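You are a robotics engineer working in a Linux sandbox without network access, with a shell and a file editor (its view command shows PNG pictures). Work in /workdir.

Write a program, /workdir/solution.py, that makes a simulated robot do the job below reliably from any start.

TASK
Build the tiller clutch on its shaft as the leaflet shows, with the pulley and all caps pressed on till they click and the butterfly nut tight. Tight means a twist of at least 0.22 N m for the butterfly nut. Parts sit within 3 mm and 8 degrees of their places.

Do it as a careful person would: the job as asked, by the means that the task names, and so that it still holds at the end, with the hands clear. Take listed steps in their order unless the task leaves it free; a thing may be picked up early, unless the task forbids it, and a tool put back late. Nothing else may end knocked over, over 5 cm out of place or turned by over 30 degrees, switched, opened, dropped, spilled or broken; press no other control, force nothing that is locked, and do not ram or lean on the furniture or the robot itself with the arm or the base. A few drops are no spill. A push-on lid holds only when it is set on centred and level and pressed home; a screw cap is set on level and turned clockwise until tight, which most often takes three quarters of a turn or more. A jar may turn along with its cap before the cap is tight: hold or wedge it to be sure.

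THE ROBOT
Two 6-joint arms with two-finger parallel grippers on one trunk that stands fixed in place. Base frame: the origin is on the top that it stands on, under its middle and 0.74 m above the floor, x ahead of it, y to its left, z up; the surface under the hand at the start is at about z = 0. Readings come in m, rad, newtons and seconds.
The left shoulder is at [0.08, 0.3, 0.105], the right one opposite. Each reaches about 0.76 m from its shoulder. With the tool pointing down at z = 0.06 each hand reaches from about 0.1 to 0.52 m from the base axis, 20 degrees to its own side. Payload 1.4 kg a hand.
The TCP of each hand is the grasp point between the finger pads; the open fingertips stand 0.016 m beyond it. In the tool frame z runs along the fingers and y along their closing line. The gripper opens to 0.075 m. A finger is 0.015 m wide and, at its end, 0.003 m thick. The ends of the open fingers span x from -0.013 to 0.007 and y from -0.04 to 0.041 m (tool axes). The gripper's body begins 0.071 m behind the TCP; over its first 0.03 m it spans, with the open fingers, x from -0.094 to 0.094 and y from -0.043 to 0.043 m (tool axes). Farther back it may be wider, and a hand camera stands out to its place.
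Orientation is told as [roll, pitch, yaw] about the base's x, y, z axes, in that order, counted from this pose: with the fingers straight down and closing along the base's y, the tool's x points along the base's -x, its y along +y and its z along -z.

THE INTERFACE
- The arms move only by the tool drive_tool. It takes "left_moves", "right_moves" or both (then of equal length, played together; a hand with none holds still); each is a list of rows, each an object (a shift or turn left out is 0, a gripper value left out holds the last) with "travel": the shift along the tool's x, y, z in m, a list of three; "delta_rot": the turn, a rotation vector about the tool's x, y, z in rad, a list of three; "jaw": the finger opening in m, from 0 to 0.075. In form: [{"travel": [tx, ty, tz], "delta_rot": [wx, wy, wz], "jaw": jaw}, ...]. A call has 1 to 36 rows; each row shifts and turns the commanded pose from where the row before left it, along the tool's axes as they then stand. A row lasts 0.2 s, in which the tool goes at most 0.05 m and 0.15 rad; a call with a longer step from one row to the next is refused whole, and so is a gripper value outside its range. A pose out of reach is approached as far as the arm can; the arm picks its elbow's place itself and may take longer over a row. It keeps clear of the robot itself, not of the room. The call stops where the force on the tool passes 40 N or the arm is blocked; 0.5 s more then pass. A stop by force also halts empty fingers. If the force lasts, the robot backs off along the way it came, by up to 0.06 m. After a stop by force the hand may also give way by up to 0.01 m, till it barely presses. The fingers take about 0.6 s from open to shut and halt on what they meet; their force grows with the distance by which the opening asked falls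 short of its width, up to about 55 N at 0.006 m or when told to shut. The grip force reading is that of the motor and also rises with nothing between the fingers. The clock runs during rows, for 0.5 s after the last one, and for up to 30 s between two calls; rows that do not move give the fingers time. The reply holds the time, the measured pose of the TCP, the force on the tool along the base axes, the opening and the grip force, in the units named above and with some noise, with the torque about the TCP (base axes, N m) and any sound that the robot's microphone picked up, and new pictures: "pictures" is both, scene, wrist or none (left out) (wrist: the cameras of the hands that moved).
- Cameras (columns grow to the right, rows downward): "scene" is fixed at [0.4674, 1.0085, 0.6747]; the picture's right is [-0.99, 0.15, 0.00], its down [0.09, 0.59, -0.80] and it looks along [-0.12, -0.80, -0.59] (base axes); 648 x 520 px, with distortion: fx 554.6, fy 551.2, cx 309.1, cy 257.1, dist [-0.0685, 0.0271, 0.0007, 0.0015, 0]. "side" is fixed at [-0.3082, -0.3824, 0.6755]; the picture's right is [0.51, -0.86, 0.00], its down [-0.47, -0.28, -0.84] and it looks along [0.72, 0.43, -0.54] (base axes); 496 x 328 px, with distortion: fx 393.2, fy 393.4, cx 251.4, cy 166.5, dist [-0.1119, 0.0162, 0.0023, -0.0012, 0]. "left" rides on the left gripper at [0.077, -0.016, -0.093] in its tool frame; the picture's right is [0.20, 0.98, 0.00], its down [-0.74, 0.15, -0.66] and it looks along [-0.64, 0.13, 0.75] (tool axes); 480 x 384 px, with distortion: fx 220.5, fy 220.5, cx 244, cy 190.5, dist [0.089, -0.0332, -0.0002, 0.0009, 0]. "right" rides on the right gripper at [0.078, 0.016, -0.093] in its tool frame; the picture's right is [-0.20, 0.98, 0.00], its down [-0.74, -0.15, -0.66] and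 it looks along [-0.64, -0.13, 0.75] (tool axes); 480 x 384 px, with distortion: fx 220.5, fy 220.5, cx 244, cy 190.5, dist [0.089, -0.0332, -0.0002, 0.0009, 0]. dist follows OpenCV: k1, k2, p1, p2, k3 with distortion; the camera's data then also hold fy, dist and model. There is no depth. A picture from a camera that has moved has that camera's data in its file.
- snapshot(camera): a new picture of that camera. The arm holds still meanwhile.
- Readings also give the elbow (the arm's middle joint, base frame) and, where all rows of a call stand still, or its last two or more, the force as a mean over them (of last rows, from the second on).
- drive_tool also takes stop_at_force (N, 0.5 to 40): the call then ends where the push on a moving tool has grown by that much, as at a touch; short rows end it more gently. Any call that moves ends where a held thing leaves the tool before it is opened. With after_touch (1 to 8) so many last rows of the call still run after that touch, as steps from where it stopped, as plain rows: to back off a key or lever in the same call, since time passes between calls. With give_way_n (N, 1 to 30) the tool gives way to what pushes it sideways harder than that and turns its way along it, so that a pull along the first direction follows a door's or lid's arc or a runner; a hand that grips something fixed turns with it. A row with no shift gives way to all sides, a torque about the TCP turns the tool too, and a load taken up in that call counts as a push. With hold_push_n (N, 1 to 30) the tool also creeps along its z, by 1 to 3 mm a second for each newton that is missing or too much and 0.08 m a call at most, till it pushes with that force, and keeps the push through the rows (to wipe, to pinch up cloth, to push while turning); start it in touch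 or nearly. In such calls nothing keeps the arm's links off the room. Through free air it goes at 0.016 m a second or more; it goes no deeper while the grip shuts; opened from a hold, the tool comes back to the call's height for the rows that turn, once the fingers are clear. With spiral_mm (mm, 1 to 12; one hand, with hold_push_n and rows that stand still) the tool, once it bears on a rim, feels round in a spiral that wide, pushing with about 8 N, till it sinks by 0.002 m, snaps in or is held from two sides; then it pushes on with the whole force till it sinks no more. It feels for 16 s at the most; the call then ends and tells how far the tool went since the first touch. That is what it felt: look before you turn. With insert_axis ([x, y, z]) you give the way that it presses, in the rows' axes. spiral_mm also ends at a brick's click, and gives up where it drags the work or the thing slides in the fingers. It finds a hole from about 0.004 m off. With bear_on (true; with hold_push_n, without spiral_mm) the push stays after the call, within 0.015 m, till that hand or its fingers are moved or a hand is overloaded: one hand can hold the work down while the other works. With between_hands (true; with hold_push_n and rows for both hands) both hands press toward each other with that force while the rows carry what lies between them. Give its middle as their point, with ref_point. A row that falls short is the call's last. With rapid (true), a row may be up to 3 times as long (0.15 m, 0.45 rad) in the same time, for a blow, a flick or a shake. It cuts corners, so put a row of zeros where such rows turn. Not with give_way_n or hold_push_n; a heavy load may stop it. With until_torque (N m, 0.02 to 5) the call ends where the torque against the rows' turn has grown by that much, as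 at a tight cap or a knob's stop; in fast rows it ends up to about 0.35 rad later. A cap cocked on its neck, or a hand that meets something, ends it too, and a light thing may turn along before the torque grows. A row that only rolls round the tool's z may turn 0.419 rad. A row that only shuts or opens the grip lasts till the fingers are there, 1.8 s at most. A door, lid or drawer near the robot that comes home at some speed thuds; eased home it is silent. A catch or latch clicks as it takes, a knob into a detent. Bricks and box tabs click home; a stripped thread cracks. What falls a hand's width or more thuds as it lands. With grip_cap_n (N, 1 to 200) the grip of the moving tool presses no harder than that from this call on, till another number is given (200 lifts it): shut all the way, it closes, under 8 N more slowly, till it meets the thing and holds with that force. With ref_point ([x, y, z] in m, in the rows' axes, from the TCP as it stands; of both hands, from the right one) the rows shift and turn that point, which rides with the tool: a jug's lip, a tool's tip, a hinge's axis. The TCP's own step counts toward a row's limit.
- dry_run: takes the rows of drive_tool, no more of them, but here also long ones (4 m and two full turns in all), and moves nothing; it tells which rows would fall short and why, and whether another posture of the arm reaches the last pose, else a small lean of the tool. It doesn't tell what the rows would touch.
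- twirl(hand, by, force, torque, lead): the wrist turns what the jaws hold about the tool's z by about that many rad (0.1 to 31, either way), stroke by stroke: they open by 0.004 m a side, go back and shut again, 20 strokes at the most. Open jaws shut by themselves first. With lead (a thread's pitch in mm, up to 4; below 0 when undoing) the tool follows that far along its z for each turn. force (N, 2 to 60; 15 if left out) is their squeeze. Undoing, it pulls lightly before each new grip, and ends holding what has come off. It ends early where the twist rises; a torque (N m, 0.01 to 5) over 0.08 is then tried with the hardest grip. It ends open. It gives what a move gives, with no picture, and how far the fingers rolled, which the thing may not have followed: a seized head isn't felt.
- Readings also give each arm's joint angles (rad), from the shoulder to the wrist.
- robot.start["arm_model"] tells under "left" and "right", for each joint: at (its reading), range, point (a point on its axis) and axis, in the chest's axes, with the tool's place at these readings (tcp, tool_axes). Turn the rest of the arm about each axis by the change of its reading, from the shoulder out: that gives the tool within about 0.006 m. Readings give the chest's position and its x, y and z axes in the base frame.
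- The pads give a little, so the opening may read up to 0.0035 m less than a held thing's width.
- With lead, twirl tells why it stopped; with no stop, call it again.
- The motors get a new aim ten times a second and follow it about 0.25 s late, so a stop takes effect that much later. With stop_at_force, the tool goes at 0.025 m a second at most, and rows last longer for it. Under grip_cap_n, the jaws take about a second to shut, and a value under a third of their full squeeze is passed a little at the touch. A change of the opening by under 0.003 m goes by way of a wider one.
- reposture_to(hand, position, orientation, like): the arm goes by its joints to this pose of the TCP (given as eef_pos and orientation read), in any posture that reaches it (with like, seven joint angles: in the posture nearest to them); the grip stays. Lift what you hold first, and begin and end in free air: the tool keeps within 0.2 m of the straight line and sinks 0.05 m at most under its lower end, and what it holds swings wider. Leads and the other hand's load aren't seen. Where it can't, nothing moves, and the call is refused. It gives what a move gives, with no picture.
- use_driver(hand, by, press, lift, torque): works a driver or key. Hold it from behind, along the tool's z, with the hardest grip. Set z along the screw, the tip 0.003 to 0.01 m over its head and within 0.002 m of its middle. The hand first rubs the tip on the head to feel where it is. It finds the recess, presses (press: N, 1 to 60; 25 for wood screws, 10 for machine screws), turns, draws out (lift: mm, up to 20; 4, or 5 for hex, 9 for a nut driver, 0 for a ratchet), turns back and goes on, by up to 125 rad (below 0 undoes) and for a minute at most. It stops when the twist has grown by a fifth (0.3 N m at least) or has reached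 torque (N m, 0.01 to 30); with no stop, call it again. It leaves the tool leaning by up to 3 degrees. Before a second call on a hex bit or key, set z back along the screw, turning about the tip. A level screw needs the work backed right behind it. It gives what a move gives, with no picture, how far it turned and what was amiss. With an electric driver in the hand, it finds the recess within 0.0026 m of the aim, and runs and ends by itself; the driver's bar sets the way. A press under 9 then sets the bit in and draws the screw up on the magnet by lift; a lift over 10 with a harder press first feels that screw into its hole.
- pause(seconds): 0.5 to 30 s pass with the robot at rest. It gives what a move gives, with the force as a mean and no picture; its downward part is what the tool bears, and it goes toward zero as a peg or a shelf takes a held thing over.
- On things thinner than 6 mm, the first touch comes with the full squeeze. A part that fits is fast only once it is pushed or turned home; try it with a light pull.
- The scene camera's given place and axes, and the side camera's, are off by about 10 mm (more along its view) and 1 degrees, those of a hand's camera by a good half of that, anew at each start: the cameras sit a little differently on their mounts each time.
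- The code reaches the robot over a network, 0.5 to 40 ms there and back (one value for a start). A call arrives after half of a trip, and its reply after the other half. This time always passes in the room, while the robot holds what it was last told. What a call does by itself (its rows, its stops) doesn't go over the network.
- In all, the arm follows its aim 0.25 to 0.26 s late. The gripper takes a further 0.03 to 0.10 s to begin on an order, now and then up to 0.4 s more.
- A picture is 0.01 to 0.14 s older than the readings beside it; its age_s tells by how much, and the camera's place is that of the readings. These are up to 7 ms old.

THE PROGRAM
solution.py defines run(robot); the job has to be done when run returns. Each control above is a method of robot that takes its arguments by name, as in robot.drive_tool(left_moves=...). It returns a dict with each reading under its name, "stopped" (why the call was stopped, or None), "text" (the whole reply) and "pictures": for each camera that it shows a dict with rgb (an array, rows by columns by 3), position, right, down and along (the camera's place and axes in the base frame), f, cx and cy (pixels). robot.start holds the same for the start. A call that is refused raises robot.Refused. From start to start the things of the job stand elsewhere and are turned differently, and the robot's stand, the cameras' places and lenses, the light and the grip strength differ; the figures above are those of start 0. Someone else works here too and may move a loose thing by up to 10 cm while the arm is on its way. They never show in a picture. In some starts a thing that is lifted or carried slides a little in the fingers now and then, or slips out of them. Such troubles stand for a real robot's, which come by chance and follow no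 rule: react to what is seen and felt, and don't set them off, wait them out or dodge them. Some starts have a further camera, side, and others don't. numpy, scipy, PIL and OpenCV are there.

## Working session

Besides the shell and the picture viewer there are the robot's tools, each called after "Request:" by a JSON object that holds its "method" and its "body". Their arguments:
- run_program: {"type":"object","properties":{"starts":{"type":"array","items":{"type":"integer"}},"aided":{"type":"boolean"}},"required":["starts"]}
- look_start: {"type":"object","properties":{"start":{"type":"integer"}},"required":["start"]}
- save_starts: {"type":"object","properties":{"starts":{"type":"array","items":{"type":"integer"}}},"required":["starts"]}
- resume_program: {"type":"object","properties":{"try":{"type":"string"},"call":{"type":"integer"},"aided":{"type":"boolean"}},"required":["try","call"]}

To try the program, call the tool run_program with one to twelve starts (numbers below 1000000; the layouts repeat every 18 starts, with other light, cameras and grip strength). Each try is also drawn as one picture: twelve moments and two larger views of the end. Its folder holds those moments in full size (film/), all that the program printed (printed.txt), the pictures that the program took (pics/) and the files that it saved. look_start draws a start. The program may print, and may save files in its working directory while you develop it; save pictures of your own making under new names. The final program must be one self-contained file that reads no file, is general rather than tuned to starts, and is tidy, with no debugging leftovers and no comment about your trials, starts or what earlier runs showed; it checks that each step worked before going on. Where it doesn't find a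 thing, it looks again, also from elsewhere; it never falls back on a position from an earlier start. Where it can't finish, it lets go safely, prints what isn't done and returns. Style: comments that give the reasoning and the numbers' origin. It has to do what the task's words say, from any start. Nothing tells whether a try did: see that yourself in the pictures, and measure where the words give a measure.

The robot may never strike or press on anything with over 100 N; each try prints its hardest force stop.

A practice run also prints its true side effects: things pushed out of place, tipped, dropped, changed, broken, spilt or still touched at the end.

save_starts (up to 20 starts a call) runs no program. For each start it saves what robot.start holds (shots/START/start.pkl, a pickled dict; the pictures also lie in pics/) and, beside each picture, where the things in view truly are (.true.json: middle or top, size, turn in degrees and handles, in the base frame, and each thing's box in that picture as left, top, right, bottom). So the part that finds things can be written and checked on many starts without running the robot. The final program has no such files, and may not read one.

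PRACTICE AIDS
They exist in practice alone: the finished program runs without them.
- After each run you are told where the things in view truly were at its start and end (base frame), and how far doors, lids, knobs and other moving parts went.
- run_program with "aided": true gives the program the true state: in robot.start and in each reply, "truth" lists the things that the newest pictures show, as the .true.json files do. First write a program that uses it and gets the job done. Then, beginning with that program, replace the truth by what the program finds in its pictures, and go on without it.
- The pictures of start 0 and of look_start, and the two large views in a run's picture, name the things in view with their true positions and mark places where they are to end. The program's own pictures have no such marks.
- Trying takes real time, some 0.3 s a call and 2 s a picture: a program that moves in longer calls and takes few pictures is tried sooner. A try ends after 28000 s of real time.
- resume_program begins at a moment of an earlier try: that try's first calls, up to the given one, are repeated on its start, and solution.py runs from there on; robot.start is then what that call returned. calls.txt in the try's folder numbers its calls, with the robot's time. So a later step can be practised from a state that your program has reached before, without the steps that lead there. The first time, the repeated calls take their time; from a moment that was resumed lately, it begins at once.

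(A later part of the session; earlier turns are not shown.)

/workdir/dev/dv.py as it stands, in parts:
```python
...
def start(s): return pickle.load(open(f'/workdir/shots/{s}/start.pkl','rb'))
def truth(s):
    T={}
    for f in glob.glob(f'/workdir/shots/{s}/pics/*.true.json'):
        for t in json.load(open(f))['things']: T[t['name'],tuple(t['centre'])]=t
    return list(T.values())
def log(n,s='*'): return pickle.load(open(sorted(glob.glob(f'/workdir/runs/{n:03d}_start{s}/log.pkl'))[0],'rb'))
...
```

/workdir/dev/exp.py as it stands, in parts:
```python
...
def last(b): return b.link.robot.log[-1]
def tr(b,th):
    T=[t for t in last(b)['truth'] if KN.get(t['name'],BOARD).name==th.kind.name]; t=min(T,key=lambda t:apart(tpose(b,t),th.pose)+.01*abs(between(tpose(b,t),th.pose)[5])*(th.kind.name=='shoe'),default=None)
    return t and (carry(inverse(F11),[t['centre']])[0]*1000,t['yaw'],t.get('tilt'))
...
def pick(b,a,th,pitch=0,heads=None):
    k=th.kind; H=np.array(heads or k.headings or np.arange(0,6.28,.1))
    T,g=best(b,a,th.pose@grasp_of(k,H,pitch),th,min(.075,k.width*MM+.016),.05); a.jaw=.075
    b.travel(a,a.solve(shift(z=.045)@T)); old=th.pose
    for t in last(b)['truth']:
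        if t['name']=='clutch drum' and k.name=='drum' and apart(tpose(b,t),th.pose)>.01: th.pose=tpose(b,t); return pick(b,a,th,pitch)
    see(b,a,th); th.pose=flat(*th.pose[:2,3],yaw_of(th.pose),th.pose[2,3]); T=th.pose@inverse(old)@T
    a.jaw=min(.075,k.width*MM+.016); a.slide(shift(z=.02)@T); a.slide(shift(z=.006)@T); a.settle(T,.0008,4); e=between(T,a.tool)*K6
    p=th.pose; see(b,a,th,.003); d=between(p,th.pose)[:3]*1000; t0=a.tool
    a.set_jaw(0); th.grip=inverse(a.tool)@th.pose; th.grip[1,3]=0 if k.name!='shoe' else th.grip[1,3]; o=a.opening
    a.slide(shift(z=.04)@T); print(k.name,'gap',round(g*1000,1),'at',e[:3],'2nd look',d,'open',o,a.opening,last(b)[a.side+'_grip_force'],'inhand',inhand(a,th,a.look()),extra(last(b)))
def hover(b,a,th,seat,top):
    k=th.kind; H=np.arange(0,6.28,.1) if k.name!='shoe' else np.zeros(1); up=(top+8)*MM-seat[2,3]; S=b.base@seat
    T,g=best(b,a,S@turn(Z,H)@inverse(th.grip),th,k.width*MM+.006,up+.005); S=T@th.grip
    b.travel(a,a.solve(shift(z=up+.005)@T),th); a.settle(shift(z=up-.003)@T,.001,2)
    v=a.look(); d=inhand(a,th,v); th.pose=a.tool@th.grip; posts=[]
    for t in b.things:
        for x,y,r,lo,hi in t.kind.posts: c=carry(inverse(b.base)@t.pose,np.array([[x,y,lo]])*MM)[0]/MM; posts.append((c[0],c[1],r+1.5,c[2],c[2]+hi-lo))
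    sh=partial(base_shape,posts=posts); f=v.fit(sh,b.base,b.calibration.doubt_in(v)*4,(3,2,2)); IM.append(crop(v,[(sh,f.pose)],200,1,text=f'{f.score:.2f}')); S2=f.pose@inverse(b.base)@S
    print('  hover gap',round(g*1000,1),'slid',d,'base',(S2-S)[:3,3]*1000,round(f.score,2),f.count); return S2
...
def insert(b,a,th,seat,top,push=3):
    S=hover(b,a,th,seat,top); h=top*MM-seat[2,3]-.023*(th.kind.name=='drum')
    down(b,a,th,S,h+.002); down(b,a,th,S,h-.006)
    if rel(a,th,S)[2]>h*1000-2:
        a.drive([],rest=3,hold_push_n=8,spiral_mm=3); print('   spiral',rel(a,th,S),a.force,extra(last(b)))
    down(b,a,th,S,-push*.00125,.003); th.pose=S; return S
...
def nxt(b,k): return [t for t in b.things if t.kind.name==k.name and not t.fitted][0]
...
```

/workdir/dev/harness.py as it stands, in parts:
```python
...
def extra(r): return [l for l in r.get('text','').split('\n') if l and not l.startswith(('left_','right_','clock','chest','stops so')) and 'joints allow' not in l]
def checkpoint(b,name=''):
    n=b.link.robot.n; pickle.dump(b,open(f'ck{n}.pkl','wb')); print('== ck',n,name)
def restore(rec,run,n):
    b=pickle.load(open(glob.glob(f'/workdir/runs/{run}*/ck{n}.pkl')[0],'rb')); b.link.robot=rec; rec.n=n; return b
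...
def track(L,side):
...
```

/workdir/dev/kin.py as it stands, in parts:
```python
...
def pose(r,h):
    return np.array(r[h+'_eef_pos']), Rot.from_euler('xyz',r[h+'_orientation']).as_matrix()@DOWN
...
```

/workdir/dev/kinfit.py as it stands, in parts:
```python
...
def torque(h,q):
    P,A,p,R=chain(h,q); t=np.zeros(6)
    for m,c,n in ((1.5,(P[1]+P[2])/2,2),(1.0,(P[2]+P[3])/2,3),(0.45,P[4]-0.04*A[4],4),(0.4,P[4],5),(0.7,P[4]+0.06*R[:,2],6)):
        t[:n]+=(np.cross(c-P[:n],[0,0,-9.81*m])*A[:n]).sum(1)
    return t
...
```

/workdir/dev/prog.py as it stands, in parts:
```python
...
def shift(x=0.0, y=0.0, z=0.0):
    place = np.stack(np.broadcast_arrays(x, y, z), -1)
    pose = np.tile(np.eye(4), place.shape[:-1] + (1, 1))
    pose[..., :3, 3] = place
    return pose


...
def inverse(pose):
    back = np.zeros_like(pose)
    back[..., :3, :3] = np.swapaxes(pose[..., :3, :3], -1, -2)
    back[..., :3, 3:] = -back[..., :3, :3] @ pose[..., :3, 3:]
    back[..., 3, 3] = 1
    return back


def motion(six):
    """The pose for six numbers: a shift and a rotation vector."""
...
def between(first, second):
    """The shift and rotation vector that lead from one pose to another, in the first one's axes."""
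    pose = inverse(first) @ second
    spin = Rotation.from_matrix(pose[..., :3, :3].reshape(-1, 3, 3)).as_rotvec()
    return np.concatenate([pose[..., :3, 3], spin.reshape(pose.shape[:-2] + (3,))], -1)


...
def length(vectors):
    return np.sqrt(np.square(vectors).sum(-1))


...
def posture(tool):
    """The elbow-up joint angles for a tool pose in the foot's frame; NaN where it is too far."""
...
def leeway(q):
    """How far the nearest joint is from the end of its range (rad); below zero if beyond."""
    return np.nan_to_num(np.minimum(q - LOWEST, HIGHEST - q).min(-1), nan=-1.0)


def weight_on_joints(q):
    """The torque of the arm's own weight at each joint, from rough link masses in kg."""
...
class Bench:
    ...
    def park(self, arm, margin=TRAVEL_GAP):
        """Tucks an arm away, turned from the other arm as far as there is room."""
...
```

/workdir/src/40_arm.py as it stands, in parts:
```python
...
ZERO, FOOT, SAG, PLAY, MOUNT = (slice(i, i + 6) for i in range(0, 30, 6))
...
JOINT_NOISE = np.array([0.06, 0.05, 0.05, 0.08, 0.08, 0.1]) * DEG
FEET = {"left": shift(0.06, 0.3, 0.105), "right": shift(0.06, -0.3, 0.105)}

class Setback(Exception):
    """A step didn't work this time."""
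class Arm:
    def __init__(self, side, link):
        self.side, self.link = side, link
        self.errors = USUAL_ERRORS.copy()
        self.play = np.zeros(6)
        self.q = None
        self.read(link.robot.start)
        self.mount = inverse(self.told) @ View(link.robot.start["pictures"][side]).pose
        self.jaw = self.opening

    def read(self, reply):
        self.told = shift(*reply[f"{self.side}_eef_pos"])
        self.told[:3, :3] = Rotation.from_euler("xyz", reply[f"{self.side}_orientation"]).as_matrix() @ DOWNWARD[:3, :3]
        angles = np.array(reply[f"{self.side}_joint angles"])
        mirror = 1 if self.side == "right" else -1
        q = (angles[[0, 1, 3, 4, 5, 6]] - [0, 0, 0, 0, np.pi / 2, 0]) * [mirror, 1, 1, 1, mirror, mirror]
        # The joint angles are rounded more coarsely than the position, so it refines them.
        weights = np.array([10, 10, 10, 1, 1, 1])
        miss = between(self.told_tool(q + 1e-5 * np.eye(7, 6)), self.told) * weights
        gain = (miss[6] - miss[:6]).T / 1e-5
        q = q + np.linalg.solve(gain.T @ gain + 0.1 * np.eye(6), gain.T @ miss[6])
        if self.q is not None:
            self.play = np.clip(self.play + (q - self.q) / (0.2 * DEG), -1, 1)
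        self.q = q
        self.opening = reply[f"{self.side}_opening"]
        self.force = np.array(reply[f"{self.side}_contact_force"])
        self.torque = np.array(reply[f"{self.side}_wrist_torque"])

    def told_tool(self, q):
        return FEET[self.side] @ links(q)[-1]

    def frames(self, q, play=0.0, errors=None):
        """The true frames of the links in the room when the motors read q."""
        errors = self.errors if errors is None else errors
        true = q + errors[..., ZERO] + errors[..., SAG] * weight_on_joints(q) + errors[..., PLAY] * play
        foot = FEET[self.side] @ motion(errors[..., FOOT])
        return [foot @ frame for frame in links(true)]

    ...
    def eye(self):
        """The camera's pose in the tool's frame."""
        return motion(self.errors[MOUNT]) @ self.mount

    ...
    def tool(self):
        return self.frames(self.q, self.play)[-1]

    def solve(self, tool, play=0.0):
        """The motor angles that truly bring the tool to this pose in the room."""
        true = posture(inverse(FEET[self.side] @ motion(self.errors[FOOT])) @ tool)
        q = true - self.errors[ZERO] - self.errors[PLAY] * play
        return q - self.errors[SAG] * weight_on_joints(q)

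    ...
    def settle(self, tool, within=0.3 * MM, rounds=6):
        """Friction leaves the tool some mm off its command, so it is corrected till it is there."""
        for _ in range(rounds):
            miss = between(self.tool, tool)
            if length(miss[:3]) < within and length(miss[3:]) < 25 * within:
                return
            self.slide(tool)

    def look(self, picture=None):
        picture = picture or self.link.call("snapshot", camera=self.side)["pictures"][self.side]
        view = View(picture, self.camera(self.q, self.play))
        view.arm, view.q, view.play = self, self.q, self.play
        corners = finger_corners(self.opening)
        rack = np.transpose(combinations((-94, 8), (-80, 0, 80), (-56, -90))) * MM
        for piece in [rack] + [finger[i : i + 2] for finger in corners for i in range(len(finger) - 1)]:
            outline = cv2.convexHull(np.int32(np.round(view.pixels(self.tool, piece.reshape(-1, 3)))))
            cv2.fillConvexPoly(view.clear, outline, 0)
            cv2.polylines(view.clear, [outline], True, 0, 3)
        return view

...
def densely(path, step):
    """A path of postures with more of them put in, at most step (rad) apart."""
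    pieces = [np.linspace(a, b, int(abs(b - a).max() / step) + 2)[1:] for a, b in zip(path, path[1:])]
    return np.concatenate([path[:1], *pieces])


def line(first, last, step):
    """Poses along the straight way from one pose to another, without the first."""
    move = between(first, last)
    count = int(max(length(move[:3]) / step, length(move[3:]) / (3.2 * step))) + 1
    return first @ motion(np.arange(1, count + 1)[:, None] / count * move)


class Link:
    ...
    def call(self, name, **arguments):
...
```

View /workdir/start0/pics/000_scene.png

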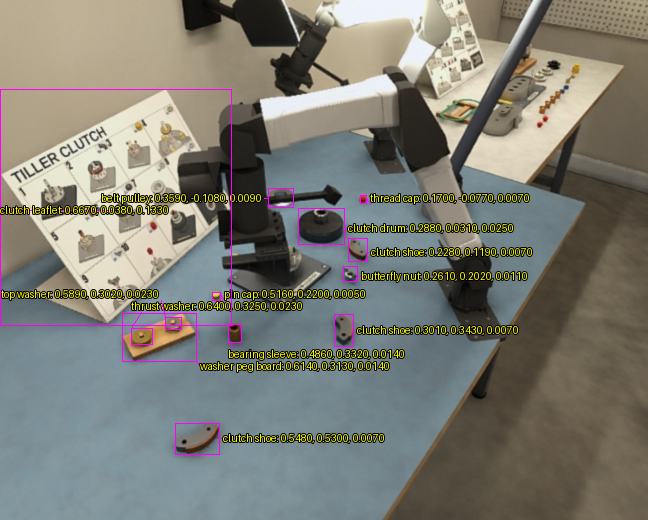

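```bash
cd /workdir && cat > dev/t10.py <<'E'
from harness import *
for n,s in ((10,29),(11,3),(11,5),(9,29)):
  L=log(n,s)
  for side in ('left','right'):
    O=track(L,side)
    if len(O)<8: continue
    d=O[:,6:12]-O[:,:6]; t=O[:,12:18]; ok=np.isfinite(d).all(1)&(abs(d).max(1)<.1); d=d[ok]; t=t[ok]
    print(n,s,side,len(d),'mean',d.mean(0)/DEG,'sd',d.std(0)/DEG)
    print('    kp',np.array([np.polyfit(d[:,j],t[:,j],1)[0] for j in range(6)]),'corr',np.array([np.corrcoef(d[:,j],t[:,j])[0,1] for j in range(6)]),'tmean',t.mean(0))
names=set()
for s in range(20): names|={t['name'] for t in truth(s)}
print(names)
print(log(17)[-1]['text'])
print(truth(11)[:3])
E
cd dev && python3 t10.py
```

```text
10 29 left 146 mean [ 0.08  0.01  0.19 -0.29 -0.03  0.08] sd [0.16 0.46 0.39 0.32 0.18 0.22]
    kp [10.21 14.   43.85 -5.19 -3.58  2.28] corr [ 0.16  0.33  0.7  -0.14 -0.12  0.26] tmean [ 0.01  0.09  0.04 -0.04 -0.01  0.  ]
10 29 right 10 mean [-0.07  0.15 -0.02  0.08 -0.16  0.01] sd [0.3  0.58 0.71 0.65 0.45 0.41]
    kp [ 50.6   -2.69  28.27 -11.57  -8.88   1.93] corr [ 0.76 -0.09  0.62 -0.36 -0.62  0.23] tmean [-0.05  0.   -0.09 -0.08 -0.01  0.02]
11 3 left 42 mean [ 0.   -0.16  0.03 -0.08 -0.05  0.04] sd [0.2  0.31 0.38 0.22 0.24 0.23]
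    kp [ 11.45 -20.29  16.93   1.26  -2.34   4.81] corr [ 0.18 -0.36  0.22  0.01 -0.11  0.35] tmean [-0.03 -0.08 -0.06 -0.02  0.03 -0.01]
11 5 left 42 mean [ 0.04 -0.18  0.1  -0.21 -0.02  0.02] sd [0.19 0.37 0.41 0.25 0.26 0.22]
    kp [ 10.83 -10.93  -3.48  20.82  -1.28   4.26] corr [ 0.2  -0.26 -0.06  0.25 -0.08  0.33] tmean [ 0.   -0.04 -0.03  0.01  0.    0.  ]
9 29 right 22 mean [ 0.04 -0.1   0.13 -0.06 -0.03 -0.35] sd [0.22 0.49 0.51 0.32 0.18 0.3 ]
    kp [ -1.29  -3.12  20.77 -12.58   6.44  -0.13] corr [-0.04 -0.19  0.65 -0.4   0.25 -0.03] tmean [ 0.05 -0.01  0.05  0.04 -0.05  0.02]
{'pin cap', 'top washer', 'washer peg board', 'butterfly nut', 'clutch leaflet', 'belt pulley', 'clutch drum', 'bearing sleeve', 'thrust washer', 'thread cap', 'clutch shoe'}
taken
[{'name': 'clutch shoe', 'centre': [0.196, 0.214, 0.007], 'size': [0.029, 0.064, 0.013], 'yaw': -21.0, 'tilt': 0, 'foot_top_z': [0.0, 0.013]}, {'name': 'clutch shoe', 'centre': [0.432, 0.045, 0.007], 'size': [0.029, 0.064, 0.013], 'yaw': 177.0, 'tilt': 0, 'foot_top_z': [0.0, 0.013]}, {'name': 'clutch shoe', 'centre': [0.232, 0.436, 0.007], 'size': [0.029, 0.064, 0.013], 'yaw': -96.0, 'tilt': 0, 'foot_top_z': [0.0, 0.013]}]
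```

```bash
cd /workdir && cat > dev/t10.py <<'E'
from harness import *
L=log(17)
print([r for r in L if r['name']=='drive_tool'][5]['text'])
seen=set()
for n in (12,13,14,15,16,17):
  for r in log(n):
    for l in extra(r)+[str(r.get('stopped'))]:
        k=l[:25]
        if k not in seen: seen.add(k); print(n,r.get('n'),l[:420])
print([k for k in L[5]])
for r in L:
    if any('snap' in l for l in extra(r)): print({k:v for k,v in r.items() if k not in('text','args','truth','pictures') and not k.startswith(('left','chest'))})
E
cd dev && python3 t10.py
```

```text
clock: 292.9
left_eef_pos: [0.2148, 0.4076, 0.307]
left_orientation: [-0.007, -0.745, 0.611]
left_contact_force: [0.5, -0.3, -0.2]
left_wrist_torque: [0.05, -0.01, 0.05]
left_opening: 0.0418
left_grip_force: 0.1
left_joint angles: [-0.618, -0.543, 0.0, 1.545, 1.395, 1.559, -0.005]
left_elbow: [-0.0352, 0.2329, 0.3311]
right_eef_pos: [0.3056, -0.1681, 0.0491]
right_orientation: [-0.024, -0.468, 0.499]
right_contact_force: [-0.9, -0.1, 0.1]
right_wrist_torque: [-0.03, -0.02, -0.03]
right_opening: 0.0458
right_grip_force: 0.1
right_joint angles: [0.508, -0.187, 0.0, 2.325, 0.538, 1.6, 0.009]
right_elbow: [0.0351, -0.3142, 0.3641]
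right joints allow a turn about the tool's z of: [2.094, -2.094]
chest position: [0.0, -0.0, 0.105]
chest axes: [[1.0, 0.0, 0.0], [0.0, 1.0, 0.0], [0.0, 0.0, 1.0]]
12 None None
12 38 taken
13 77 the left tool went since the first touch: [0.0015, -0.0016, -0.0198]
13 77 stopped in row 3 (left hand): it sank and bears again, or is held from two sides; the commanded pose is now the measured one
14 120 heard: snap
17 260 heard: pop
17 284 stopped in row 1 (left hand): the force on the tool passed its limit at 40 N (the readings are from after the stop); the commanded pose is now the measured one
['stopped', 'text', 'clock', 'left_eef_pos', 'left_orientation', 'left_contact_force', 'left_wrist_torque', 'left_opening', 'left_grip_force', 'left_joint angles', 'left_elbow', 'right_eef_pos', 'right_orientation', 'right_contact_force', 'right_wrist_torque', 'right_opening', 'right_grip_force', 'right_joint angles', 'right_elbow', "right joints allow a turn about the tool's z of", 'chest position', 'chest axes', 'truth', 'pictures', 'name', 'args', 'tag', 'n']
{'stopped': None, 'clock': 335.7, 'right_eef_pos': [0.3025, 0.0535, 0.0933], 'right_orientation': [-0.009, -0.365, 0.934], 'right_contact_force': [-0.4, 0.8, 10.3], 'right_wrist_torque': [-0.19, 0.1, -0.02], 'right_opening': 0.0546, 'right_grip_force': 49.8, 'right_joint angles': [0.976, 0.44, 0.0, 1.414, 0.925, 1.593, 0.038], 'right_elbow': [0.134, -0.191, 0.344], "right joints allow a turn about the tool's z of": [2.094, -2.094], 'heard': 'snap', 'name': 'drive_tool', 'tag': '', 'n': 258}
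{'stopped': 'stopped in row 1 (left hand): the force on the tool passed its limit at 40 N (the readings are from after the stop); the commanded pose is now the measured one', 'clock': 383.2, 'right_eef_pos': [0.2138, -0.4011, 0.3109], 'right_orientation': [-0.012, -0.747, -0.597], 'right_contact_force': [-0.9, -0.4, 0.2], 'right_mean force': [-0.08, -0.28, 0.38], 'right_wrist_torque': [0.02, 0.03, 0.01], 'right_opening': 0.0636, 'right_grip_force': 0.1, 'right_joint angles': [-0.548, -0.545, 0.0, 1.524, 1.417, 1.616, 0.035], 'right_elbow': [-0.0401, -0.239, 0.3308], 'heard': 'snap', 'stops so far': '1, the hardest at 40 N', 'stopped in row 1 (left hand)': 'the force on the tool passed its limit at 40 N (the readings are from after the stop); the commanded pose is now the measured one', 'name': 'drive_tool', 'tag': '', 'n': 284}
```

```bash
cd /workdir && cat > dev/t10.py <<'E'
from harness import *
for n,side,rng in ((17,'right',range(252,263)),(14,'left',range(114,125))):
  for r in log(n):
    if r.get('n') in rng and r['name']=='drive_tool':
        rows=r['args'][side+'_moves']
        print(r['n'],len(rows),np.sum([w.get('travel',[0]*3) for w in rows],0)*1000,rows[-1]['jaw'],np.array(r[side+'_eef_pos'])*1000,r[side+'_orientation'],r[side+'_contact_force'],r[side+'_wrist_torque'],r.get('heard'),[ (t['centre'],t['tilt']) for t in r['truth'] if t['name']=='belt pulley' and n==17])
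E
cd dev && python3 t10.py; cat ../runs/017*/printed.txt | tail -30
```

```text
252 1 [-1.75 -0.67 -3.11] 0.0 [301.7  51.4 146.9] [-0.012, -0.33, 0.937] [-0.1, 0.5, -1.1] [-0.02, -0.02, 0.03] None [([0.304, 0.049, 0.134], 0)]
254 2 [-1.93  0.16  0.55] 0.0 [300.9  52.7 146.7] [-0.012, -0.332, 0.939] [0.1, -1.3, -0.7] [-0.06, 0.0, -0.01] None [([0.304, 0.049, 0.134], 0)]
255 4 [ 0.99 -0.28  7.8 ] 0.0 [303.   55.7 139.4] [-0.01, -0.342, 0.937] [1.0, 0.2, 0.3] [-0.04, -0.03, 0.0] None [([0.306, 0.052, 0.127], 0)]
256 19 [19.54  0.7  50.64] 0.0 [302.8  53.8  93.5] [-0.011, -0.347, 0.935] [-0.3, -1.6, 5.7] [-0.14, 0.08, -0.01] None [([0.305, 0.051, 0.081], 1)]
257 2 [1.7  0.05 4.7 ] 0.0 [302.7  53.7  93.3] [-0.009, -0.353, 0.934] [-1.0, -0.6, 8.3] [-0.17, 0.1, 0.01] None [([0.305, 0.051, 0.081], 1)]
258 2 [1.73 0.04 4.69] 0.0 [302.5  53.5  93.3] [-0.009, -0.365, 0.934] [-0.4, 0.8, 10.3] [-0.19, 0.1, -0.02] snap [([0.305, 0.05, 0.081], 2)]
259 1 [-3.57 -0.08 -9.34] 0.0 [301.9  53.9  93.7] [-0.009, -0.363, 0.935] [-0.7, -2.7, 2.0] [-0.06, 0.06, -0.01] None [([0.305, 0.05, 0.081], 2)]
260 3 [0 0 0] 0.064 [302.1  55.2  93.7] [-0.003, -0.368, 0.934] [-0.5, -1.4, 2.2] [-0.09, -0.03, 0.0] pop [([0.305, 0.051, 0.081], 0)]
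261 6 [-19.76  -1.04 -53.3 ] 0.064 [303.1  54.5 141.1] [-0.003, -0.356, 0.934] [-1.3, -1.9, -1.8] [-0.01, -0.03, 0.02] None [([0.305, 0.051, 0.081], 0)]
114 3 [-2.09 -0.22 15.82] 0.0 [322.8  83.8  90.6] [0.026, 0.04, -0.077] [0.4, -0.3, 0.8] [0.06, 0.02, 0.01] None []
115 1 [1.52 1.68 4.19] 0.0 [320.8  85.9  85. ] [0.033, 0.051, -0.075] [-0.5, 1.8, -0.8] [-0.01, 0.02, 0.0] None []
117 2 [-0.94  0.58  2.24] 0.0 [321.5  85.6  83.1] [0.033, 0.051, -0.073] [-0.4, -0.2, 0.5] [0.02, -0.01, 0.0] None []
118 5 [-0.57  0.78  8.38] 0.0 [323.   86.8  75.9] [0.029, 0.053, -0.068] [0.8, -1.0, 4.2] [0.0, -0.04, 0.01] None []
119 2 [0.66 0.12 4.7 ] 0.0 [323.   86.8  75.5] [0.028, 0.053, -0.068] [2.5, -0.7, 8.0] [-0.03, 0.0, 0.01] None []
120 2 [-0.26 -0.14  4.99] 0.0 [323.   86.4  74.4] [0.019, 0.043, -0.066] [1.7, -1.7, 10.3] [0.01, -0.03, 0.0] snap []
121 1 [ 0.21  0.09 -4.99] 0.0 [322.9  86.4  74.5] [0.019, 0.045, -0.066] [-1.5, 0.3, 3.4] [-0.04, 0.02, 0.01] None []
122 3 [0 0 0] 0.022 [322.7  86.5  74.1] [0.018, 0.047, -0.066] [0.0, -1.2, 4.6] [0.0, -0.01, 0.0] None []
123 4 [  1.2    0.58 -29.95] 0.022 [320.6  87.9  95.2] [0.028, 0.063, -0.066] [-0.2, 0.1, -0.3] [-0.01, 0.02, 0.01] None []
drum gap 40.0 at [ 1.39 -0.36  1.48] 2nd look [-0.19 -0.15  0.98] open 0.0295 0.0295 49.7 inhand [ 0.28  0.04 -0.19] ['taken']
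  hover gap 7.5 slid [-0.07  0.03  0.15] base [1.18 0.88 0.71] 0.74 35
   down 57 [-0.9   0.02 56.58] [ 0.9  1.9 -2.1] []
   down 49 [-0.91  0.41 48.51] [ 2.   2.5 -2.2] []
   down -10 [-0.41  1.11 -0.87] [-1.1 -2.6 -2.5] []
  truth (array([ 0.6,  1.4, 71. ]), -62.0, 0)
== ck 240 
pulley gap 14.3 at [-0.46 -0.07 -0.47] 2nd look [-0.26  0.98  0.37] open 0.0546 0.0546 49.7 inhand [ 0.16  0.07 -0.43] ['taken']
  hover gap 1.2 slid [ 0.17  0.03 -0.19] base [ 0.16  0.7  -0.23] 0.68 67
   down 52 [-1.64 -0.28 51.71] [ 0.1 -1.3 -0.7] []
   down 44 [ 1.69  1.39 44.25] [1.  0.2 0.3] []
   down -10 [ 0.15 -0.6  -2.25] [-0.3 -1.6  5.7] []
   press [ 0.08 -0.55 -2.45] [-1.  -0.6  8.3] []
   press [-0.01 -0.58 -2.45] [-0.4  0.8 10.3] ['heard: snap']
   unload [-0.11 -0.27 -2.03] [-0.7 -2.7  2. ]
  truth (array([ 0.6,  1.4, 81. ]), 29.0, 0)
== ck 262 
top washer gap 7.3 at [1.07 0.43 2.02] 2nd look [ 0.09  0.9  -0.3 ] open 0.0267 0.0267 50.2 inhand [-0.2  -0.05 -0.07] ['taken']
  hover gap 0.9 slid [-0.06 -0.08  0.24] base [ 0.58  0.47 -0.36] 0.7 100
   down 28 [ 2.31  0.85 25.8 ] [ 0.  -0.8  1.1] []
   down 20 [ 2.88  0.93 25.5 ] [ 0.2 -1.5  5.7] []
   spiral [ 2.72  1.63 25.24] [-2.1  0.7  9.8] ['the left tool went since the first touch: [0.0, -0.0001, -0.0002]']
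   down -10 [ 2.86  1.97 21.45] [-4.6  4.7 23.8] []
  truth (array([-21.4, -56.6,  12. ]), 62.0, 180)
== ck 286 
{'drive_tool': (53, 93), 'snapshot': (15, 12)} cpu 2
```

```bash
cd /workdir && cat > dev/t10.py <<'E'
from harness import *
D=[];T=[]
for n in (12,13,14,16,17):
  L=log(n)
  for side in ('left','right'):
    try:
        L[0]['pictures']=start(11)['pictures']; O=track(L,side)
    except Exception as e: print(e); continue
    if len(O)<3: continue
    d=np.diff(O[:,6:12]-O[:,:6],axis=0); t=np.diff(O[:,12:18],axis=0)
    ok=np.array([not L[int(i)]['stopped'] and 'hold_push_n' not in L[int(i)]['args'] for i in O[1:,18]])&np.isfinite(d).all(1)&(abs(np.diff(O[:,:6],axis=0)).max(1)<.25)
    D.append(d[ok]);T.append(t[ok])
D=np.concatenate(D);T=np.concatenate(T)
for j in range(6):
    big=np.argsort(-abs(D[:,j]))[:10]; print(j,D[big,j]/DEG,'\n  ',T[big,j]/D[big,j])
E
cd dev && python3 t10.py
```

```text
0 [-0.55 -0.46  0.37  0.35 -0.31 -0.28 -0.27 -0.25  0.25  0.25] 
   [ 13.13  -9.49 133.6  -26.45 -40.91   9.92  36.95  -3.36  17.25  -8.6 ]
1 [ 3.17 -1.85 -1.7  -1.69  1.56  1.5  -1.47  1.38 -1.32 -1.24] 
   [ 84.1   37.39  25.41  66.41  -1.4   70.71  40.39 -13.61  49.34   4.6 ]
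2 [-3.08  2.67 -2.48 -2.46  2.26 -1.82 -1.78 -1.73 -1.7   1.6 ] 
   [11.24 62.69 58.67 25.29 10.06 97.38 53.62 37.86 43.43 22.9 ]
3 [ 3.2   2.38  1.99 -1.89 -1.75  1.62  1.6   1.49 -1.47  1.42] 
   [ -3.45 -13.72 -28.21   4.07  19.98 -38.91  27.8   -0.51  -8.08  -5.56]
4 [-0.76 -0.48 -0.47 -0.36 -0.34 -0.34  0.33  0.32  0.32 -0.32] 
   [  3.74 -21.37  15.99 -21.77  -0.69  -2.74  12.88   2.58   8.37 -40.11]
5 [-0.58  0.55 -0.52  0.47  0.34 -0.34 -0.34  0.31  0.3   0.29] 
   [  3.98  11.19  -0.26   3.76   5.99  10.35  -0.5  -11.61  19.43   8.47]
```

```bash
cd /workdir && python3 - <<'E'
import re
s=open('src/40_arm.py').read()
a=s.index("    def solve(self"); b=s.index("    def look(self")
s=s[:a]+'''    def solve(self, tool):
        """The motor angles that truly bring the tool from where it is to this pose in the room."""
        q = posture(inverse(FEET[self.side] @ motion(self.errors[FOOT])) @ tool) - self.errors[ZERO]
        q = q - self.errors[SAG] * weight_on_joints(q)
        ahead = q - self.q - self.errors[PLAY] * self.play
        return q - self.errors[PLAY] * np.clip(self.play + 2 * ahead / PLAY_WIDTH, -1, 1)

    def drive(self, postures=(), rest=0, **options):
        """One call that leads the motors' aim through these postures, then rests so many rows."""
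        poses = np.concatenate([[self.aim], self.told_tool(np.reshape(postures, (-1, 6)))])
        poses = np.concatenate([poses] + [poses[-1:]] * rest)
        steps = np.round(between(poses[:-1], poses[1:]), 8).tolist()
        rows = [{"travel": step[:3], "delta_rot": step[3:], "jaw": float(self.jaw)} for step in steps]
        reply = self.link.call("drive_tool", **{f"{self.side}_moves": rows}, **options)
        # A stop sets the aim back to where the tool is.
        self.aim = self.told if reply["stopped"] else poses[-1]
        return reply["stopped"]

    def set_jaw(self, opening, **options):
        self.jaw = min(max(opening, 0.0), WIDEST)
        self.drive(rest=3, **options)

    def follow(self, path, pace=1.0, free=True):
        """Goes through these postures, easing in and out so that the soft joints don't swing.

        Each joint is aimed ahead by its lag. What a free move still misses, as under a load, is
        kept as a bias for the next.
        """
        path = densely(np.r_[[self.q], path], 0.01)
        poses = self.told_tool(path)
        steps = between(poses[:-1], poses[1:])
        effort = np.max([length(steps[:, :3]) / 0.04, length(steps[:, 3:]) / 0.115, abs(np.diff(path, axis=0)).max(1) / 0.15], 0)
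        marks = np.r_[0, np.cumsum(effort / pace)]
        count = int(np.ceil(marks[-1] + min(2, 2 * marks[-1]))) or 1
        speed = np.minimum(1, np.minimum(np.arange(count) + 1, count - np.arange(count)) / 3)
        stops = np.cumsum(speed) / speed.sum() * marks[-1]
        rows = np.transpose([np.interp(stops, marks, joint) for joint in path.T])
        aims = rows + self.bias + LAG * np.tanh(np.diff(np.r_[[self.q], rows], axis=0) / (0.02 * DEG))
        for batch in np.array_split(np.arange(count), count // 36 + 1):
            stopped = self.drive(aims[batch])
            miss = between(self.told, self.told_tool(rows[batch[-1]]))
            if stopped or free and (length(miss[:3]) > 0.02 or length(miss[3:]) > 0.1):
                raise Setback(f"the {self.side} arm didn't get through ({stopped or 'it fell short'})")
        if free:
            self.bias = np.clip(self.bias + 0.5 * (rows[-1] - self.q), -1.5 * DEG, 1.5 * DEG)

    def slide(self, tool, pace=0.5, free=True):
        """Goes straight to a true pose."""
        path = self.solve(line(self.tool, tool, 0.005))
        if leeway(path).min() < -0.02:
            raise Setback(f"the {self.side} arm can't reach there")
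        self.follow(path, pace, free)

    def bear(self, push=0.0, twist=0.0):
        """Pushes straight down (N) and twists clockwise (N m) on what the fingers hold fast.

        Aiming straight below would also push sideways, since the wrist is the softest joint.
        With neither, it takes all strain out of the arm.
        """
        tips = self.frames(self.q + 1e-5 * np.eye(7, 6), self.play)[-1] @ shift(z=0.01)
        moves = between(tips[6], tips[:6]) / 1e-5
        down = -tips[6][Z, :3]
        give = moves @ np.r_[push * down, twist * down] / STIFFNESS
        aims = [posture(inverse(FEET[self.side]) @ self.aim), self.q + self.bias + give]
        return self.drive(densely(np.array(aims), 0.02)[1:], rest=3)

'''+s[b:]
s=s.replace('''FEET = {"left"''','''# A motor turns this far to either side while it takes up its gear's play.
PLAY_WIDTH = 0.2 * DEG
# Friction holds each joint this far behind its aim; the motors pull with so many N m per rad.
LAG = np.array([0.2, 0.5, 0.45, 0.35, 0.2, 0.3]) * DEG
STIFFNESS = np.array([80, 80, 80, 40, 15, 15])
WIDEST = 0.075
FEET = {"left"''').replace("(q - self.q) / (0.2 * DEG)","(q - self.q) / PLAY_WIDTH").replace('''        self.jaw = self.opening
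''','''        self.aim, self.bias, self.jaw = self.told, np.zeros(6), self.opening
''')
s=s.replace('''        self.force = np.array(reply[f"{self.side}_contact_force"])''','''        self.force = np.array(reply.get(f"{self.side}_mean force", reply[f"{self.side}_contact_force"]))''')
open('src/40_arm.py','w').write(s)
s=open('dev/exp.py').read()
s=s.replace("a.slide(shift(z=.02)@T); a.slide(shift(z=.006)@T); a.settle(T,.0008,4);","a.slide(shift(z=.02)@T); a.slide(T,.2);").replace("a.settle(shift(z=up-.003)@T,.001,2)","a.slide(shift(z=up)@T,.2)")
open('dev/exp.py','w').write(s)
E
cat > solution.py <<'E'
import sys; sys.path.insert(0,'/workdir/dev')
from exp import *
@guarded
def run(rec):
    b=restore(rec,'017',262); l,r=b.arms
    for a in b.arms: a.aim=a.told; a.bias=np.zeros(6)
    a=r; th=[t for t in b.things if t.kind.name=='pulley'][0]
    T=a.tool; T=shift(z=-.0474)@T
    for k in range(2): a.slide(shift(z=.07)@T); a.slide(shift(z=.045)@T); print(between(shift(z=.045)@T,a.tool)*K6,a.bias/DEG)
    a.slide(shift(z=.02)@T); a.slide(T,.2); print(between(T,a.tool)*K6,a.bias/DEG)
    a.set_jaw(0); a.bear()
    for f in (6,10,14,18,22,0,0):
        a.bear(f); print('press',f,between(T,a.tool)*K6,a.force,a.torque,extra(last(b)),tr(b,th))
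    a.set_jaw(.064); print(extra(last(b)),tr(b,th)); a.slide(shift(z=.032)@T); a.set_jaw(0); print('shaft',a.opening); a.bear(); a.bear()
    q0=a.q+a.bias
    for j in range(6):
        R=[]
        for sg in (1,-1):
            c=q0+np.eye(6)[j]*sg*2.5*DEG; a.drive([c],rest=5); J=between(a.told_tool(a.q),a.told_tool(a.q+1e-6*np.eye(6)))/1e-6; M=a.told[:3,:3]
            R.append(np.r_[c-a.q,-J@np.r_[a.force@M,a.torque@M]])
        d=R[0]-R[1]; print(j,d[:6]/DEG,d[6:],'kp',d[6+j]/d[j])
    a.drive([q0]); a.bear(); a.set_jaw(.04); a.slide(shift(z=.07)@T); b.park(a); checkpoint(b)
    a=l; th=nxt(b,TOP_WASHER); pick(b,a,th,.3); checkpoint(b)
    S=hover(b,a,th,shift(z=.096),123); G=S@inverse(th.grip); h=.027; c=np.zeros(3)
    for k in range(12):
        a.slide(shift(*c)@shift(z=h-.005)@G,.1,free=False); e=(a.tool@th.grip-S)[:3,3]; ok=e[2]<h-.003
        print('peck',k,e*1000,a.force,ok,c*1000,end=' ')
        if not ok: c[:2]-=.7*e[:2]
        a.slide(shift(*c)@shift(z=h+.004)@G,.2,free=False); print('up',(a.tool@th.grip-S)[:3,3]*1000)
        if ok and k%2: a.slide(shift(*b.random.normal(size=2)*.015,h+.025)@G); a.slide(shift(z=h+.013)@G); a.slide(shift(z=h+.005)@G,.2); c*=0; print('  anew',(a.tool@th.grip-S)[:3,3]*1000)
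    checkpoint(b)
E
```

```text
(no output)
```

Request:
{"method": "resume_program", "body": {"try": "017_start29", "call": 262, "aided": true}}

```text
start 29: the program ran to its end; ended at 465 s after 87 calls; force stops 0; side effects: clutch washer is still touched; picture: runs/018_start29/film.png
truly, at the start (base frame, m): clutch shoe middle [0.196, 0.214, 0.007], turned -21.0 degrees; clutch shoe middle [0.432, 0.045, 0.007], turned 177.0 degrees; clutch shoe middle [0.232, 0.436, 0.007], turned -96.0 degrees; thrust washer middle [0.398, 0.227, 0.023], turned -104.0 degrees; bearing sleeve middle [0.422, -0.181, 0.014], turned 136.0 degrees; clutch drum middle [0.309, -0.168, 0.025], turned -88.0 degrees; top washer middle [0.385, 0.173, 0.023], turned -104.0 degrees; pin cap middle [0.251, 0.325, 0.005], turned 177.0 degrees; pin cap middle [0.332, 0.314, 0.005], turned 143.0 degrees; pin cap middle [0.181, 0.136, 0.005], turned 150.0 degrees; belt pulley middle [0.424, -0.274, 0.009], turned -19.0 degrees; butterfly nut middle [0.211, -0.202, 0.011], turned 60.0 degrees; thread cap middle [0.219, -0.065, 0.007], turned 87.0 degrees; washer peg board middle [0.391, 0.2, 0.014], turned -104.0 degrees; clutch leaflet middle [0.594, 0.173, 0.133], turned -94.0 degrees
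truly, at the end (base frame, m): clutch shoe middle [0.332, 0.038, 0.052], turned -25.0 degrees; clutch shoe middle [0.302, 0.08, 0.052], turned 95.0 degrees; clutch shoe middle [0.281, 0.033, 0.052], turned -144.0 degrees; thrust washer middle [0.305, 0.05, 0.068], turned -125.0 degrees; bearing sleeve middle [0.305, 0.05, 0.083], turned 176.0 degrees; clutch drum middle [0.305, 0.051, 0.071], turned -61.0 degrees; top washer middle [0.306, 0.05, 0.128], turned -83.0 degrees; pin cap middle [0.272, 0.05, 0.063], turned 137.0 degrees; pin cap middle [0.321, 0.021, 0.063], turned 142.0 degrees; belt pulley middle [0.305, 0.051, 0.081], turned 30.0 degrees; butterfly nut middle [0.211, -0.202, 0.011], turned 60.0 degrees; thread cap middle [0.219, -0.065, 0.007], turned 87.0 degrees; washer peg board middle [0.389, 0.201, 0.014], turned -104.0 degrees; clutch leaflet middle [0.594, 0.173, 0.133], turned -94.0 degrees
 ] [-0.02  0.12 -0.02] [] (array([ 0.6,  1.4, 81. ]), 30.0, 0)
press 22 [ 3.51  0.27  1.66 -0.19 -0.64 -0.23] [-0.08 -0.9  21.83] [ 0.01  0.17 -0.01] [] (array([ 0.6,  1.4, 81. ]), 30.0, 0)
press 0 [ 0.28  0.1  -1.36 -0.2  -1.39 -0.15] [0.97 0.51 1.82] [ 0.    0.05 -0.03] [] (array([ 0.6,  1.4, 81. ]), 30.0, 0)
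press 0 [ 0.15 -0.09 -1.45 -0.2  -1.4  -0.17] [-0.05 -0.84 -1.09] [0.01 0.03 0.  ] [] (array([ 0.6,  1.4, 81. ]), 30.0, 0)
[] (array([ 0.6,  1.4, 81. ]), 30.0, 0)
shaft 0.0093
0 [ 4.07 -0.06  0.28 -0.15 -0.58  0.  ] [ 4.33 -0.18 -0.04  0.   -0.33 -0.11] kp 60.94422636982865
1 [-0.06  4.54  0.31 -0.35  0.13 -0.06] [-0.03  3.73  0.94 -1.13  0.    0.03] kp 47.103110936742
2 [-0.02  0.83  3.46  1.28  0.21  0.04] [ 0.03  4.55  4.81  1.6  -0.1   0.04] kp 79.63941866620164
3 [-0.18  0.02 -0.04  4.9  -0.05  0.14] [ 0.32 -0.04  1.4   1.33 -0.08  0.  ] kp 15.60549211860996
4 [ 0.06 -0.08  0.14 -0.15  4.55  0.06] [-0.31  0.08  0.4   0.24  0.51 -0.12] kp 6.4484807446819365
5 [ 0.11 -0.05  0.08 -0.1   0.06  4.25] [-0.24  0.42  0.36  0.18 -0.17  0.46] kp 6.20580679164142
== ck 299 
top washer gap 7.0 at [-0.4  -0.93  0.3 ] 2nd look [0.53 0.12 0.04] open 0.0266 0.0266 49.2 inhand [-0.08 -0.14  0.1 ] ['taken']
== ck 307 
  hover gap 1.2 slid [ 0.07 -0.04 -0.12] base [ 0.12 -0.1  -0.99] 0.67 76
peck 0 [-0.71 -0.68 19.66] [ 0.8 -0.8 -0.6] True [0. 0. 0.] up [-0.54  0.38 26.38]
peck 1 [-0.74  0.41 19.44] [ 1.1 -1.1  0.9] True [0. 0. 0.] up [-0.91  0.57 27.63]
  anew [-0.03 -0.37 31.72]
peck 2 [-0.47  0.02 21.84] [ 1.5 -1.7  1.1] True [0. 0. 0.] up [-0.7   0.41 28.17]
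peck 3 [-0.4   0.09 22.85] [ 0.9 -0.6  1. ] True [0. 0. 0.] up [-0.26  0.05 26.84]
  anew [-0.41 -0.26 33.58]
peck 4 [-0.14 -0.38 20.62] [ 0.1 -0.5  0.9] True [0. 0. 0.] up [ 0.36 -0.66 31.41]
peck 5 [-0.29 -0.   21.25] [ 0.8 -0.8  0.6] True [0. 0. 0.] up [-0.32  0.12 28.58]
  anew [-0.76 -1.49 30.37]
peck 6 [ 0.06 -0.77 22.41] [ 0.7 -1.7  0.6] True [0. 0. 0.] up [-0.18 -0.28 29.1 ]
peck 7 [ 0.25 -0.56 21.4 ] [ 1.4 -1.2  0.3] True [0. 0. 0.] up [ 0.32 -0.15 30.2 ]
  anew [ 0.66 -0.86 33.88]
peck 8 [ 0.11 -0.06 22.41] [0.7 0.1 0.9] True [0. 0. 0.] up [-0.28  0.13 30.52]
peck 9 [-0.24  0.21 20.5 ] [ 0.5 -1.6  0.6] True [0. 0. 0.] up [-0.26  0.23 28.98]
  anew [-0.86 -0.85 31.02]
peck 10 [-0.03 -0.88 22.72] [ 1.6 -0.8  0.4] True [0. 0. 0.] up [ 0.13 -0.63 32.29]
peck 11 [ 0.31 -0.22 24.84] [ 0.2 -0.5 -0.2] False [0. 0. 0.] up [ 0.39 -0.43 30.71]
== ck 349 
{'drive_tool': (83, 107), 'snapshot': (4, 3)} cpu 1
```

```bash
cd /workdir && head -12 runs/018*/printed.txt
```

```text
[0.25 0.72 4.52 0.1  0.98 0.55] [-0.07 -1.12  1.32 -0.91 -0.02 -0.3 ]
[ 0.5  -0.13  0.56  0.05  0.42  0.17] [-0.04 -1.36  1.5  -1.09 -0.01 -0.45]
[-0.18  0.46 -1.37 -0.06 -0.06 -0.03] [-0.08 -1.15  1.22 -0.93  0.08 -0.5 ]
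press 6 [ 0.36 -0.76 -1.03 -0.    0.03 -0.01] [-0.41 -0.15  4.2 ] [-0.04  0.09 -0.04] [] (array([ 0.6,  1.4, 81. ]), 30.0, 0)
press 10 [ 0.63 -0.35 -0.8  -0.07  0.11 -0.14] [0.26 0.05 9.98] [ 0.02  0.08 -0.01] [] (array([ 0.6,  1.4, 81. ]), 30.0, 0)
press 14 [ 1.15 -0.28  0.07 -0.13  0.03 -0.15] [-0.6  -0.64 13.68] [-0.01  0.06  0.  ] [] (array([ 0.6,  1.4, 81. ]), 30.0, 0)
press 18 [ 1.76 -0.12  0.67 -0.18 -0.43 -0.24] [-0.16 -0.17 17.8 ] [-0.02  0.12 -0.02] [] (array([ 0.6,  1.4, 81. ]), 30.0, 0)
press 22 [ 3.51  0.27  1.66 -0.19 -0.64 -0.23] [-0.08 -0.9  21.83] [ 0.01  0.17 -0.01] [] (array([ 0.6,  1.4, 81. ]), 30.0, 0)
press 0 [ 0.28  0.1  -1.36 -0.2  -1.39 -0.15] [0.97 0.51 1.82] [ 0.    0.05 -0.03] [] (array([ 0.6,  1.4, 81. ]), 30.0, 0)
press 0 [ 0.15 -0.09 -1.45 -0.2  -1.4  -0.17] [-0.05 -0.84 -1.09] [0.01 0.03 0.  ] [] (array([ 0.6,  1.4, 81. ]), 30.0, 0)
[] (array([ 0.6,  1.4, 81. ]), 30.0, 0)
shaft 0.0093
```

```bash
cd /workdir && cat > solution.py <<'E'
import sys; sys.path.insert(0,'/workdir/dev')
from exp import *
def zs(b): return [(t['name'][-4:],t['centre'][2],t['tilt']) for t in last(b)['truth'] if t['name'] in('belt pulley','clutch drum','pin cap')]
@guarded
def run(rec):
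    b=restore(rec,'017',262); l,r=b.arms
    for a in b.arms: a.aim=a.told; a.bias=np.zeros(6)
    a=r; th=[t for t in b.things if t.kind.name=='pulley'][0]; a.aim=a.told_tool(a.q-np.array([-0.08,-1.15,1.22,-0.93,0.08,-0.5])*DEG)
    T=a.tool; T=shift(z=-.0474)@T
    a.slide(shift(z=.02)@T); a.slide(T,.2)
    a.set_jaw(0); a.bear(); T=a.tool
    for up in (.01,.035,.01):
        a.slide(shift(z=up)@T,.1,False); print('lift',(a.tool-T)[:3,3]*1000,a.force,extra(last(b)),zs(b))
        a.slide(shift(z=-.002)@T,.1,False); print('down',(a.tool-T)[:3,3]*1000,a.force,extra(last(b)),zs(b))
        for f in (8,14,20,28,0):
            a.bear(f); print('press',f,(a.tool-T)[:3,3]*1000,a.force,extra(last(b)),zs(b))
        a.set_jaw(.064); print('open',extra(last(b)),zs(b)); a.set_jaw(0); print('shut',extra(last(b)),zs(b))
    a.slide(shift(z=.01)@T,.1,False); print('lift',(a.tool-T)[:3,3]*1000,a.force,extra(last(b)),zs(b))
E
```

```text
(no output)
```

Request:
{"method": "resume_program", "body": {"try": "017_start29", "call": 262, "aided": true}}

```text
start 29: the program ran to its end; ended at 394 s after 32 calls; force stops 0; side effects: clutch pulley is still touched; picture: runs/019_start29/film.png
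truly, at the start (base frame, m): clutch shoe middle [0.196, 0.214, 0.007], turned -21.0 degrees; clutch shoe middle [0.432, 0.045, 0.007], turned 177.0 degrees; clutch shoe middle [0.232, 0.436, 0.007], turned -96.0 degrees; thrust washer middle [0.398, 0.227, 0.023], turned -104.0 degrees; bearing sleeve middle [0.422, -0.181, 0.014], turned 136.0 degrees; clutch drum middle [0.309, -0.168, 0.025], turned -88.0 degrees; top washer middle [0.385, 0.173, 0.023], turned -104.0 degrees; pin cap middle [0.251, 0.325, 0.005], turned 177.0 degrees; pin cap middle [0.332, 0.314, 0.005], turned 143.0 degrees; pin cap middle [0.181, 0.136, 0.005], turned 150.0 degrees; belt pulley middle [0.424, -0.274, 0.009], turned -19.0 degrees; butterfly nut middle [0.211, -0.202, 0.011], turned 60.0 degrees; thread cap middle [0.219, -0.065, 0.007], turned 87.0 degrees; washer peg board middle [0.391, 0.2, 0.014], turned -104.0 degrees; clutch leaflet middle [0.594, 0.173, 0.133], turned -94.0 degrees
truly, at the end (base frame, m): bearing sleeve middle [0.305, 0.05, 0.083], turned 180.0 degrees; clutch drum middle [0.304, 0.049, 0.071], turned -60.0 degrees; top washer middle [0.384, 0.174, 0.023], turned -103.0 degrees; belt pulley middle [0.304, 0.05, 0.082], turned 30.0 degrees; butterfly nut middle [0.211, -0.202, 0.011], turned 60.0 degrees; thread cap middle [0.219, -0.065, 0.007], turned 87.0 degrees; washer peg board middle [0.39, 0.201, 0.014], turned -103.0 degrees; clutch leaflet middle [0.594, 0.173, 0.133], turned -94.0 degrees
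lift [-0.11 -1.09  3.11] [-2.  -1.5 -6.1] ['heard: snap'] [('drum', 0.073, 1), ('lley', 0.083, 1)]
down [-0.63 -0.97  0.4 ] [0.7 1.3 1.1] [] [('drum', 0.071, 0), ('lley', 0.081, 0)]
press 8 [-0.88 -1.43 -0.74] [-0.66 -0.71  7.43] [] [('drum', 0.071, 0), ('lley', 0.081, 0)]
press 14 [-1.42 -1.98 -1.55] [-0.3  -0.75 13.52] [] [('drum', 0.071, 0), ('lley', 0.081, 0)]
press 20 [-1.52 -1.93 -2.7 ] [-1.23 -1.21 19.52] [] [('drum', 0.071, 0), ('lley', 0.081, 0)]
press 28 [-2.95 -3.49 -8.11] [-1.14 -1.34 25.55] [] [('drum', 0.071, 0), ('lley', 0.081, 0)]
press 0 [-0.88 -1.05 -0.37] [0.49 0.54 4.39] [] [('drum', 0.071, 0), ('lley', 0.081, 0)]
open [] [('drum', 0.071, 0), ('lley', 0.081, 0)]
shut [] [('drum', 0.071, 0), ('lley', 0.081, 0)]
lift [ 0.09 -0.46 23.46] [-0.4 -1.2 -5.2] [] [('drum', 0.093, 1), ('lley', 0.104, 1)]
down [-0.84 -1.    0.05] [0.6 1.  3.1] [] [('drum', 0.071, 0), ('lley', 0.081, 0)]
press 8 [-1.17 -1.62 -1.22] [-0.75 -1.03  7.81] [] [('drum', 0.071, 0), ('lley', 0.081, 0)]
press 14 [-1.59 -1.83 -2.03] [-0.18 -0.13 14.45] [] [('drum', 0.071, 0), ('lley', 0.081, 0)]
press 20 [-1.81 -1.73 -2.98] [-1.56 -2.08 18.81] [] [('drum', 0.071, 0), ('lley', 0.081, 0)]
press 28 [-3.08 -3.05 -8.94] [-1.28 -2.73 24.89] [] [('drum', 0.071, 0), ('lley', 0.081, 0)]
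press 0 [-1.27 -0.87 -0.66] [-0.71 -1.77  0.72] [] [('drum', 0.071, 0), ('lley', 0.081, 0)]
open [] [('drum', 0.071, 0), ('lley', 0.081, 0)]
shut [] [('drum', 0.071, 0), ('lley', 0.081, 0)]
lift [-0.07 -0.78  1.23] [-1.5 -1.9 -5.3] [] [('drum', 0.071, 1), ('lley', 0.082, 1)]
down [-0.59 -0.6   0.34] [1.3 2.2 2.2] [] [('drum', 0.071, 0), ('lley', 0.081, 0)]
press 8 [-0.93 -1.19 -1.09] [-1.43 -1.83  5.41] [] [('drum', 0.071, 0), ('lley', 0.081, 0)]
press 14 [-1.47 -1.44 -2.03] [-0.22  0.02 14.79] [] [('drum', 0.071, 0), ('lley', 0.081, 0)]
press 20 [-1.78 -1.58 -2.92] [-0.96 -0.56 19.65] [] [('drum', 0.071, 0), ('lley', 0.081, 0)]
press 28 [-3.01 -3.09 -7.55] [-1.2  -1.46 25.78] [] [('drum', 0.071, 0), ('lley', 0.081, 0)]
press 0 [-1.17 -0.76 -0.6 ] [0.9  0.72 3.81] [] [('drum', 0.071, 0), ('lley', 0.081, 0)]
open [] [('drum', 0.071, 0), ('lley', 0.081, 0)]
shut [] [('drum', 0.071, 0), ('lley', 0.081, 0)]
lift [ 0.07 -1.09  1.26] [-1.5 -1.  -5.9] [] [('drum', 0.071, 1), ('lley', 0.082, 1)]
{'drive_tool': (32, 82)} cpu 0
```

```bash
cd /workdir && head -12 runs/019*/printed.txt
```

```text
lift [-0.11 -1.09  3.11] [-2.  -1.5 -6.1] ['heard: snap'] [('drum', 0.073, 1), ('lley', 0.083, 1)]
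down [-0.63 -0.97  0.4 ] [0.7 1.3 1.1] [] [('drum', 0.071, 0), ('lley', 0.081, 0)]
press 8 [-0.88 -1.43 -0.74] [-0.66 -0.71  7.43] [] [('drum', 0.071, 0), ('lley', 0.081, 0)]
press 14 [-1.42 -1.98 -1.55] [-0.3  -0.75 13.52] [] [('drum', 0.071, 0), ('lley', 0.081, 0)]
press 20 [-1.52 -1.93 -2.7 ] [-1.23 -1.21 19.52] [] [('drum', 0.071, 0), ('lley', 0.081, 0)]
press 28 [-2.95 -3.49 -8.11] [-1.14 -1.34 25.55] [] [('drum', 0.071, 0), ('lley', 0.081, 0)]
press 0 [-0.88 -1.05 -0.37] [0.49 0.54 4.39] [] [('drum', 0.071, 0), ('lley', 0.081, 0)]
open [] [('drum', 0.071, 0), ('lley', 0.081, 0)]
shut [] [('drum', 0.071, 0), ('lley', 0.081, 0)]
lift [ 0.09 -0.46 23.46] [-0.4 -1.2 -5.2] [] [('drum', 0.093, 1), ('lley', 0.104, 1)]
down [-0.84 -1.    0.05] [0.6 1.  3.1] [] [('drum', 0.071, 0), ('lley', 0.081, 0)]
press 8 [-1.17 -1.62 -1.22] [-0.75 -1.03  7.81] [] [('drum', 0.071, 0), ('lley', 0.081, 0)]
```

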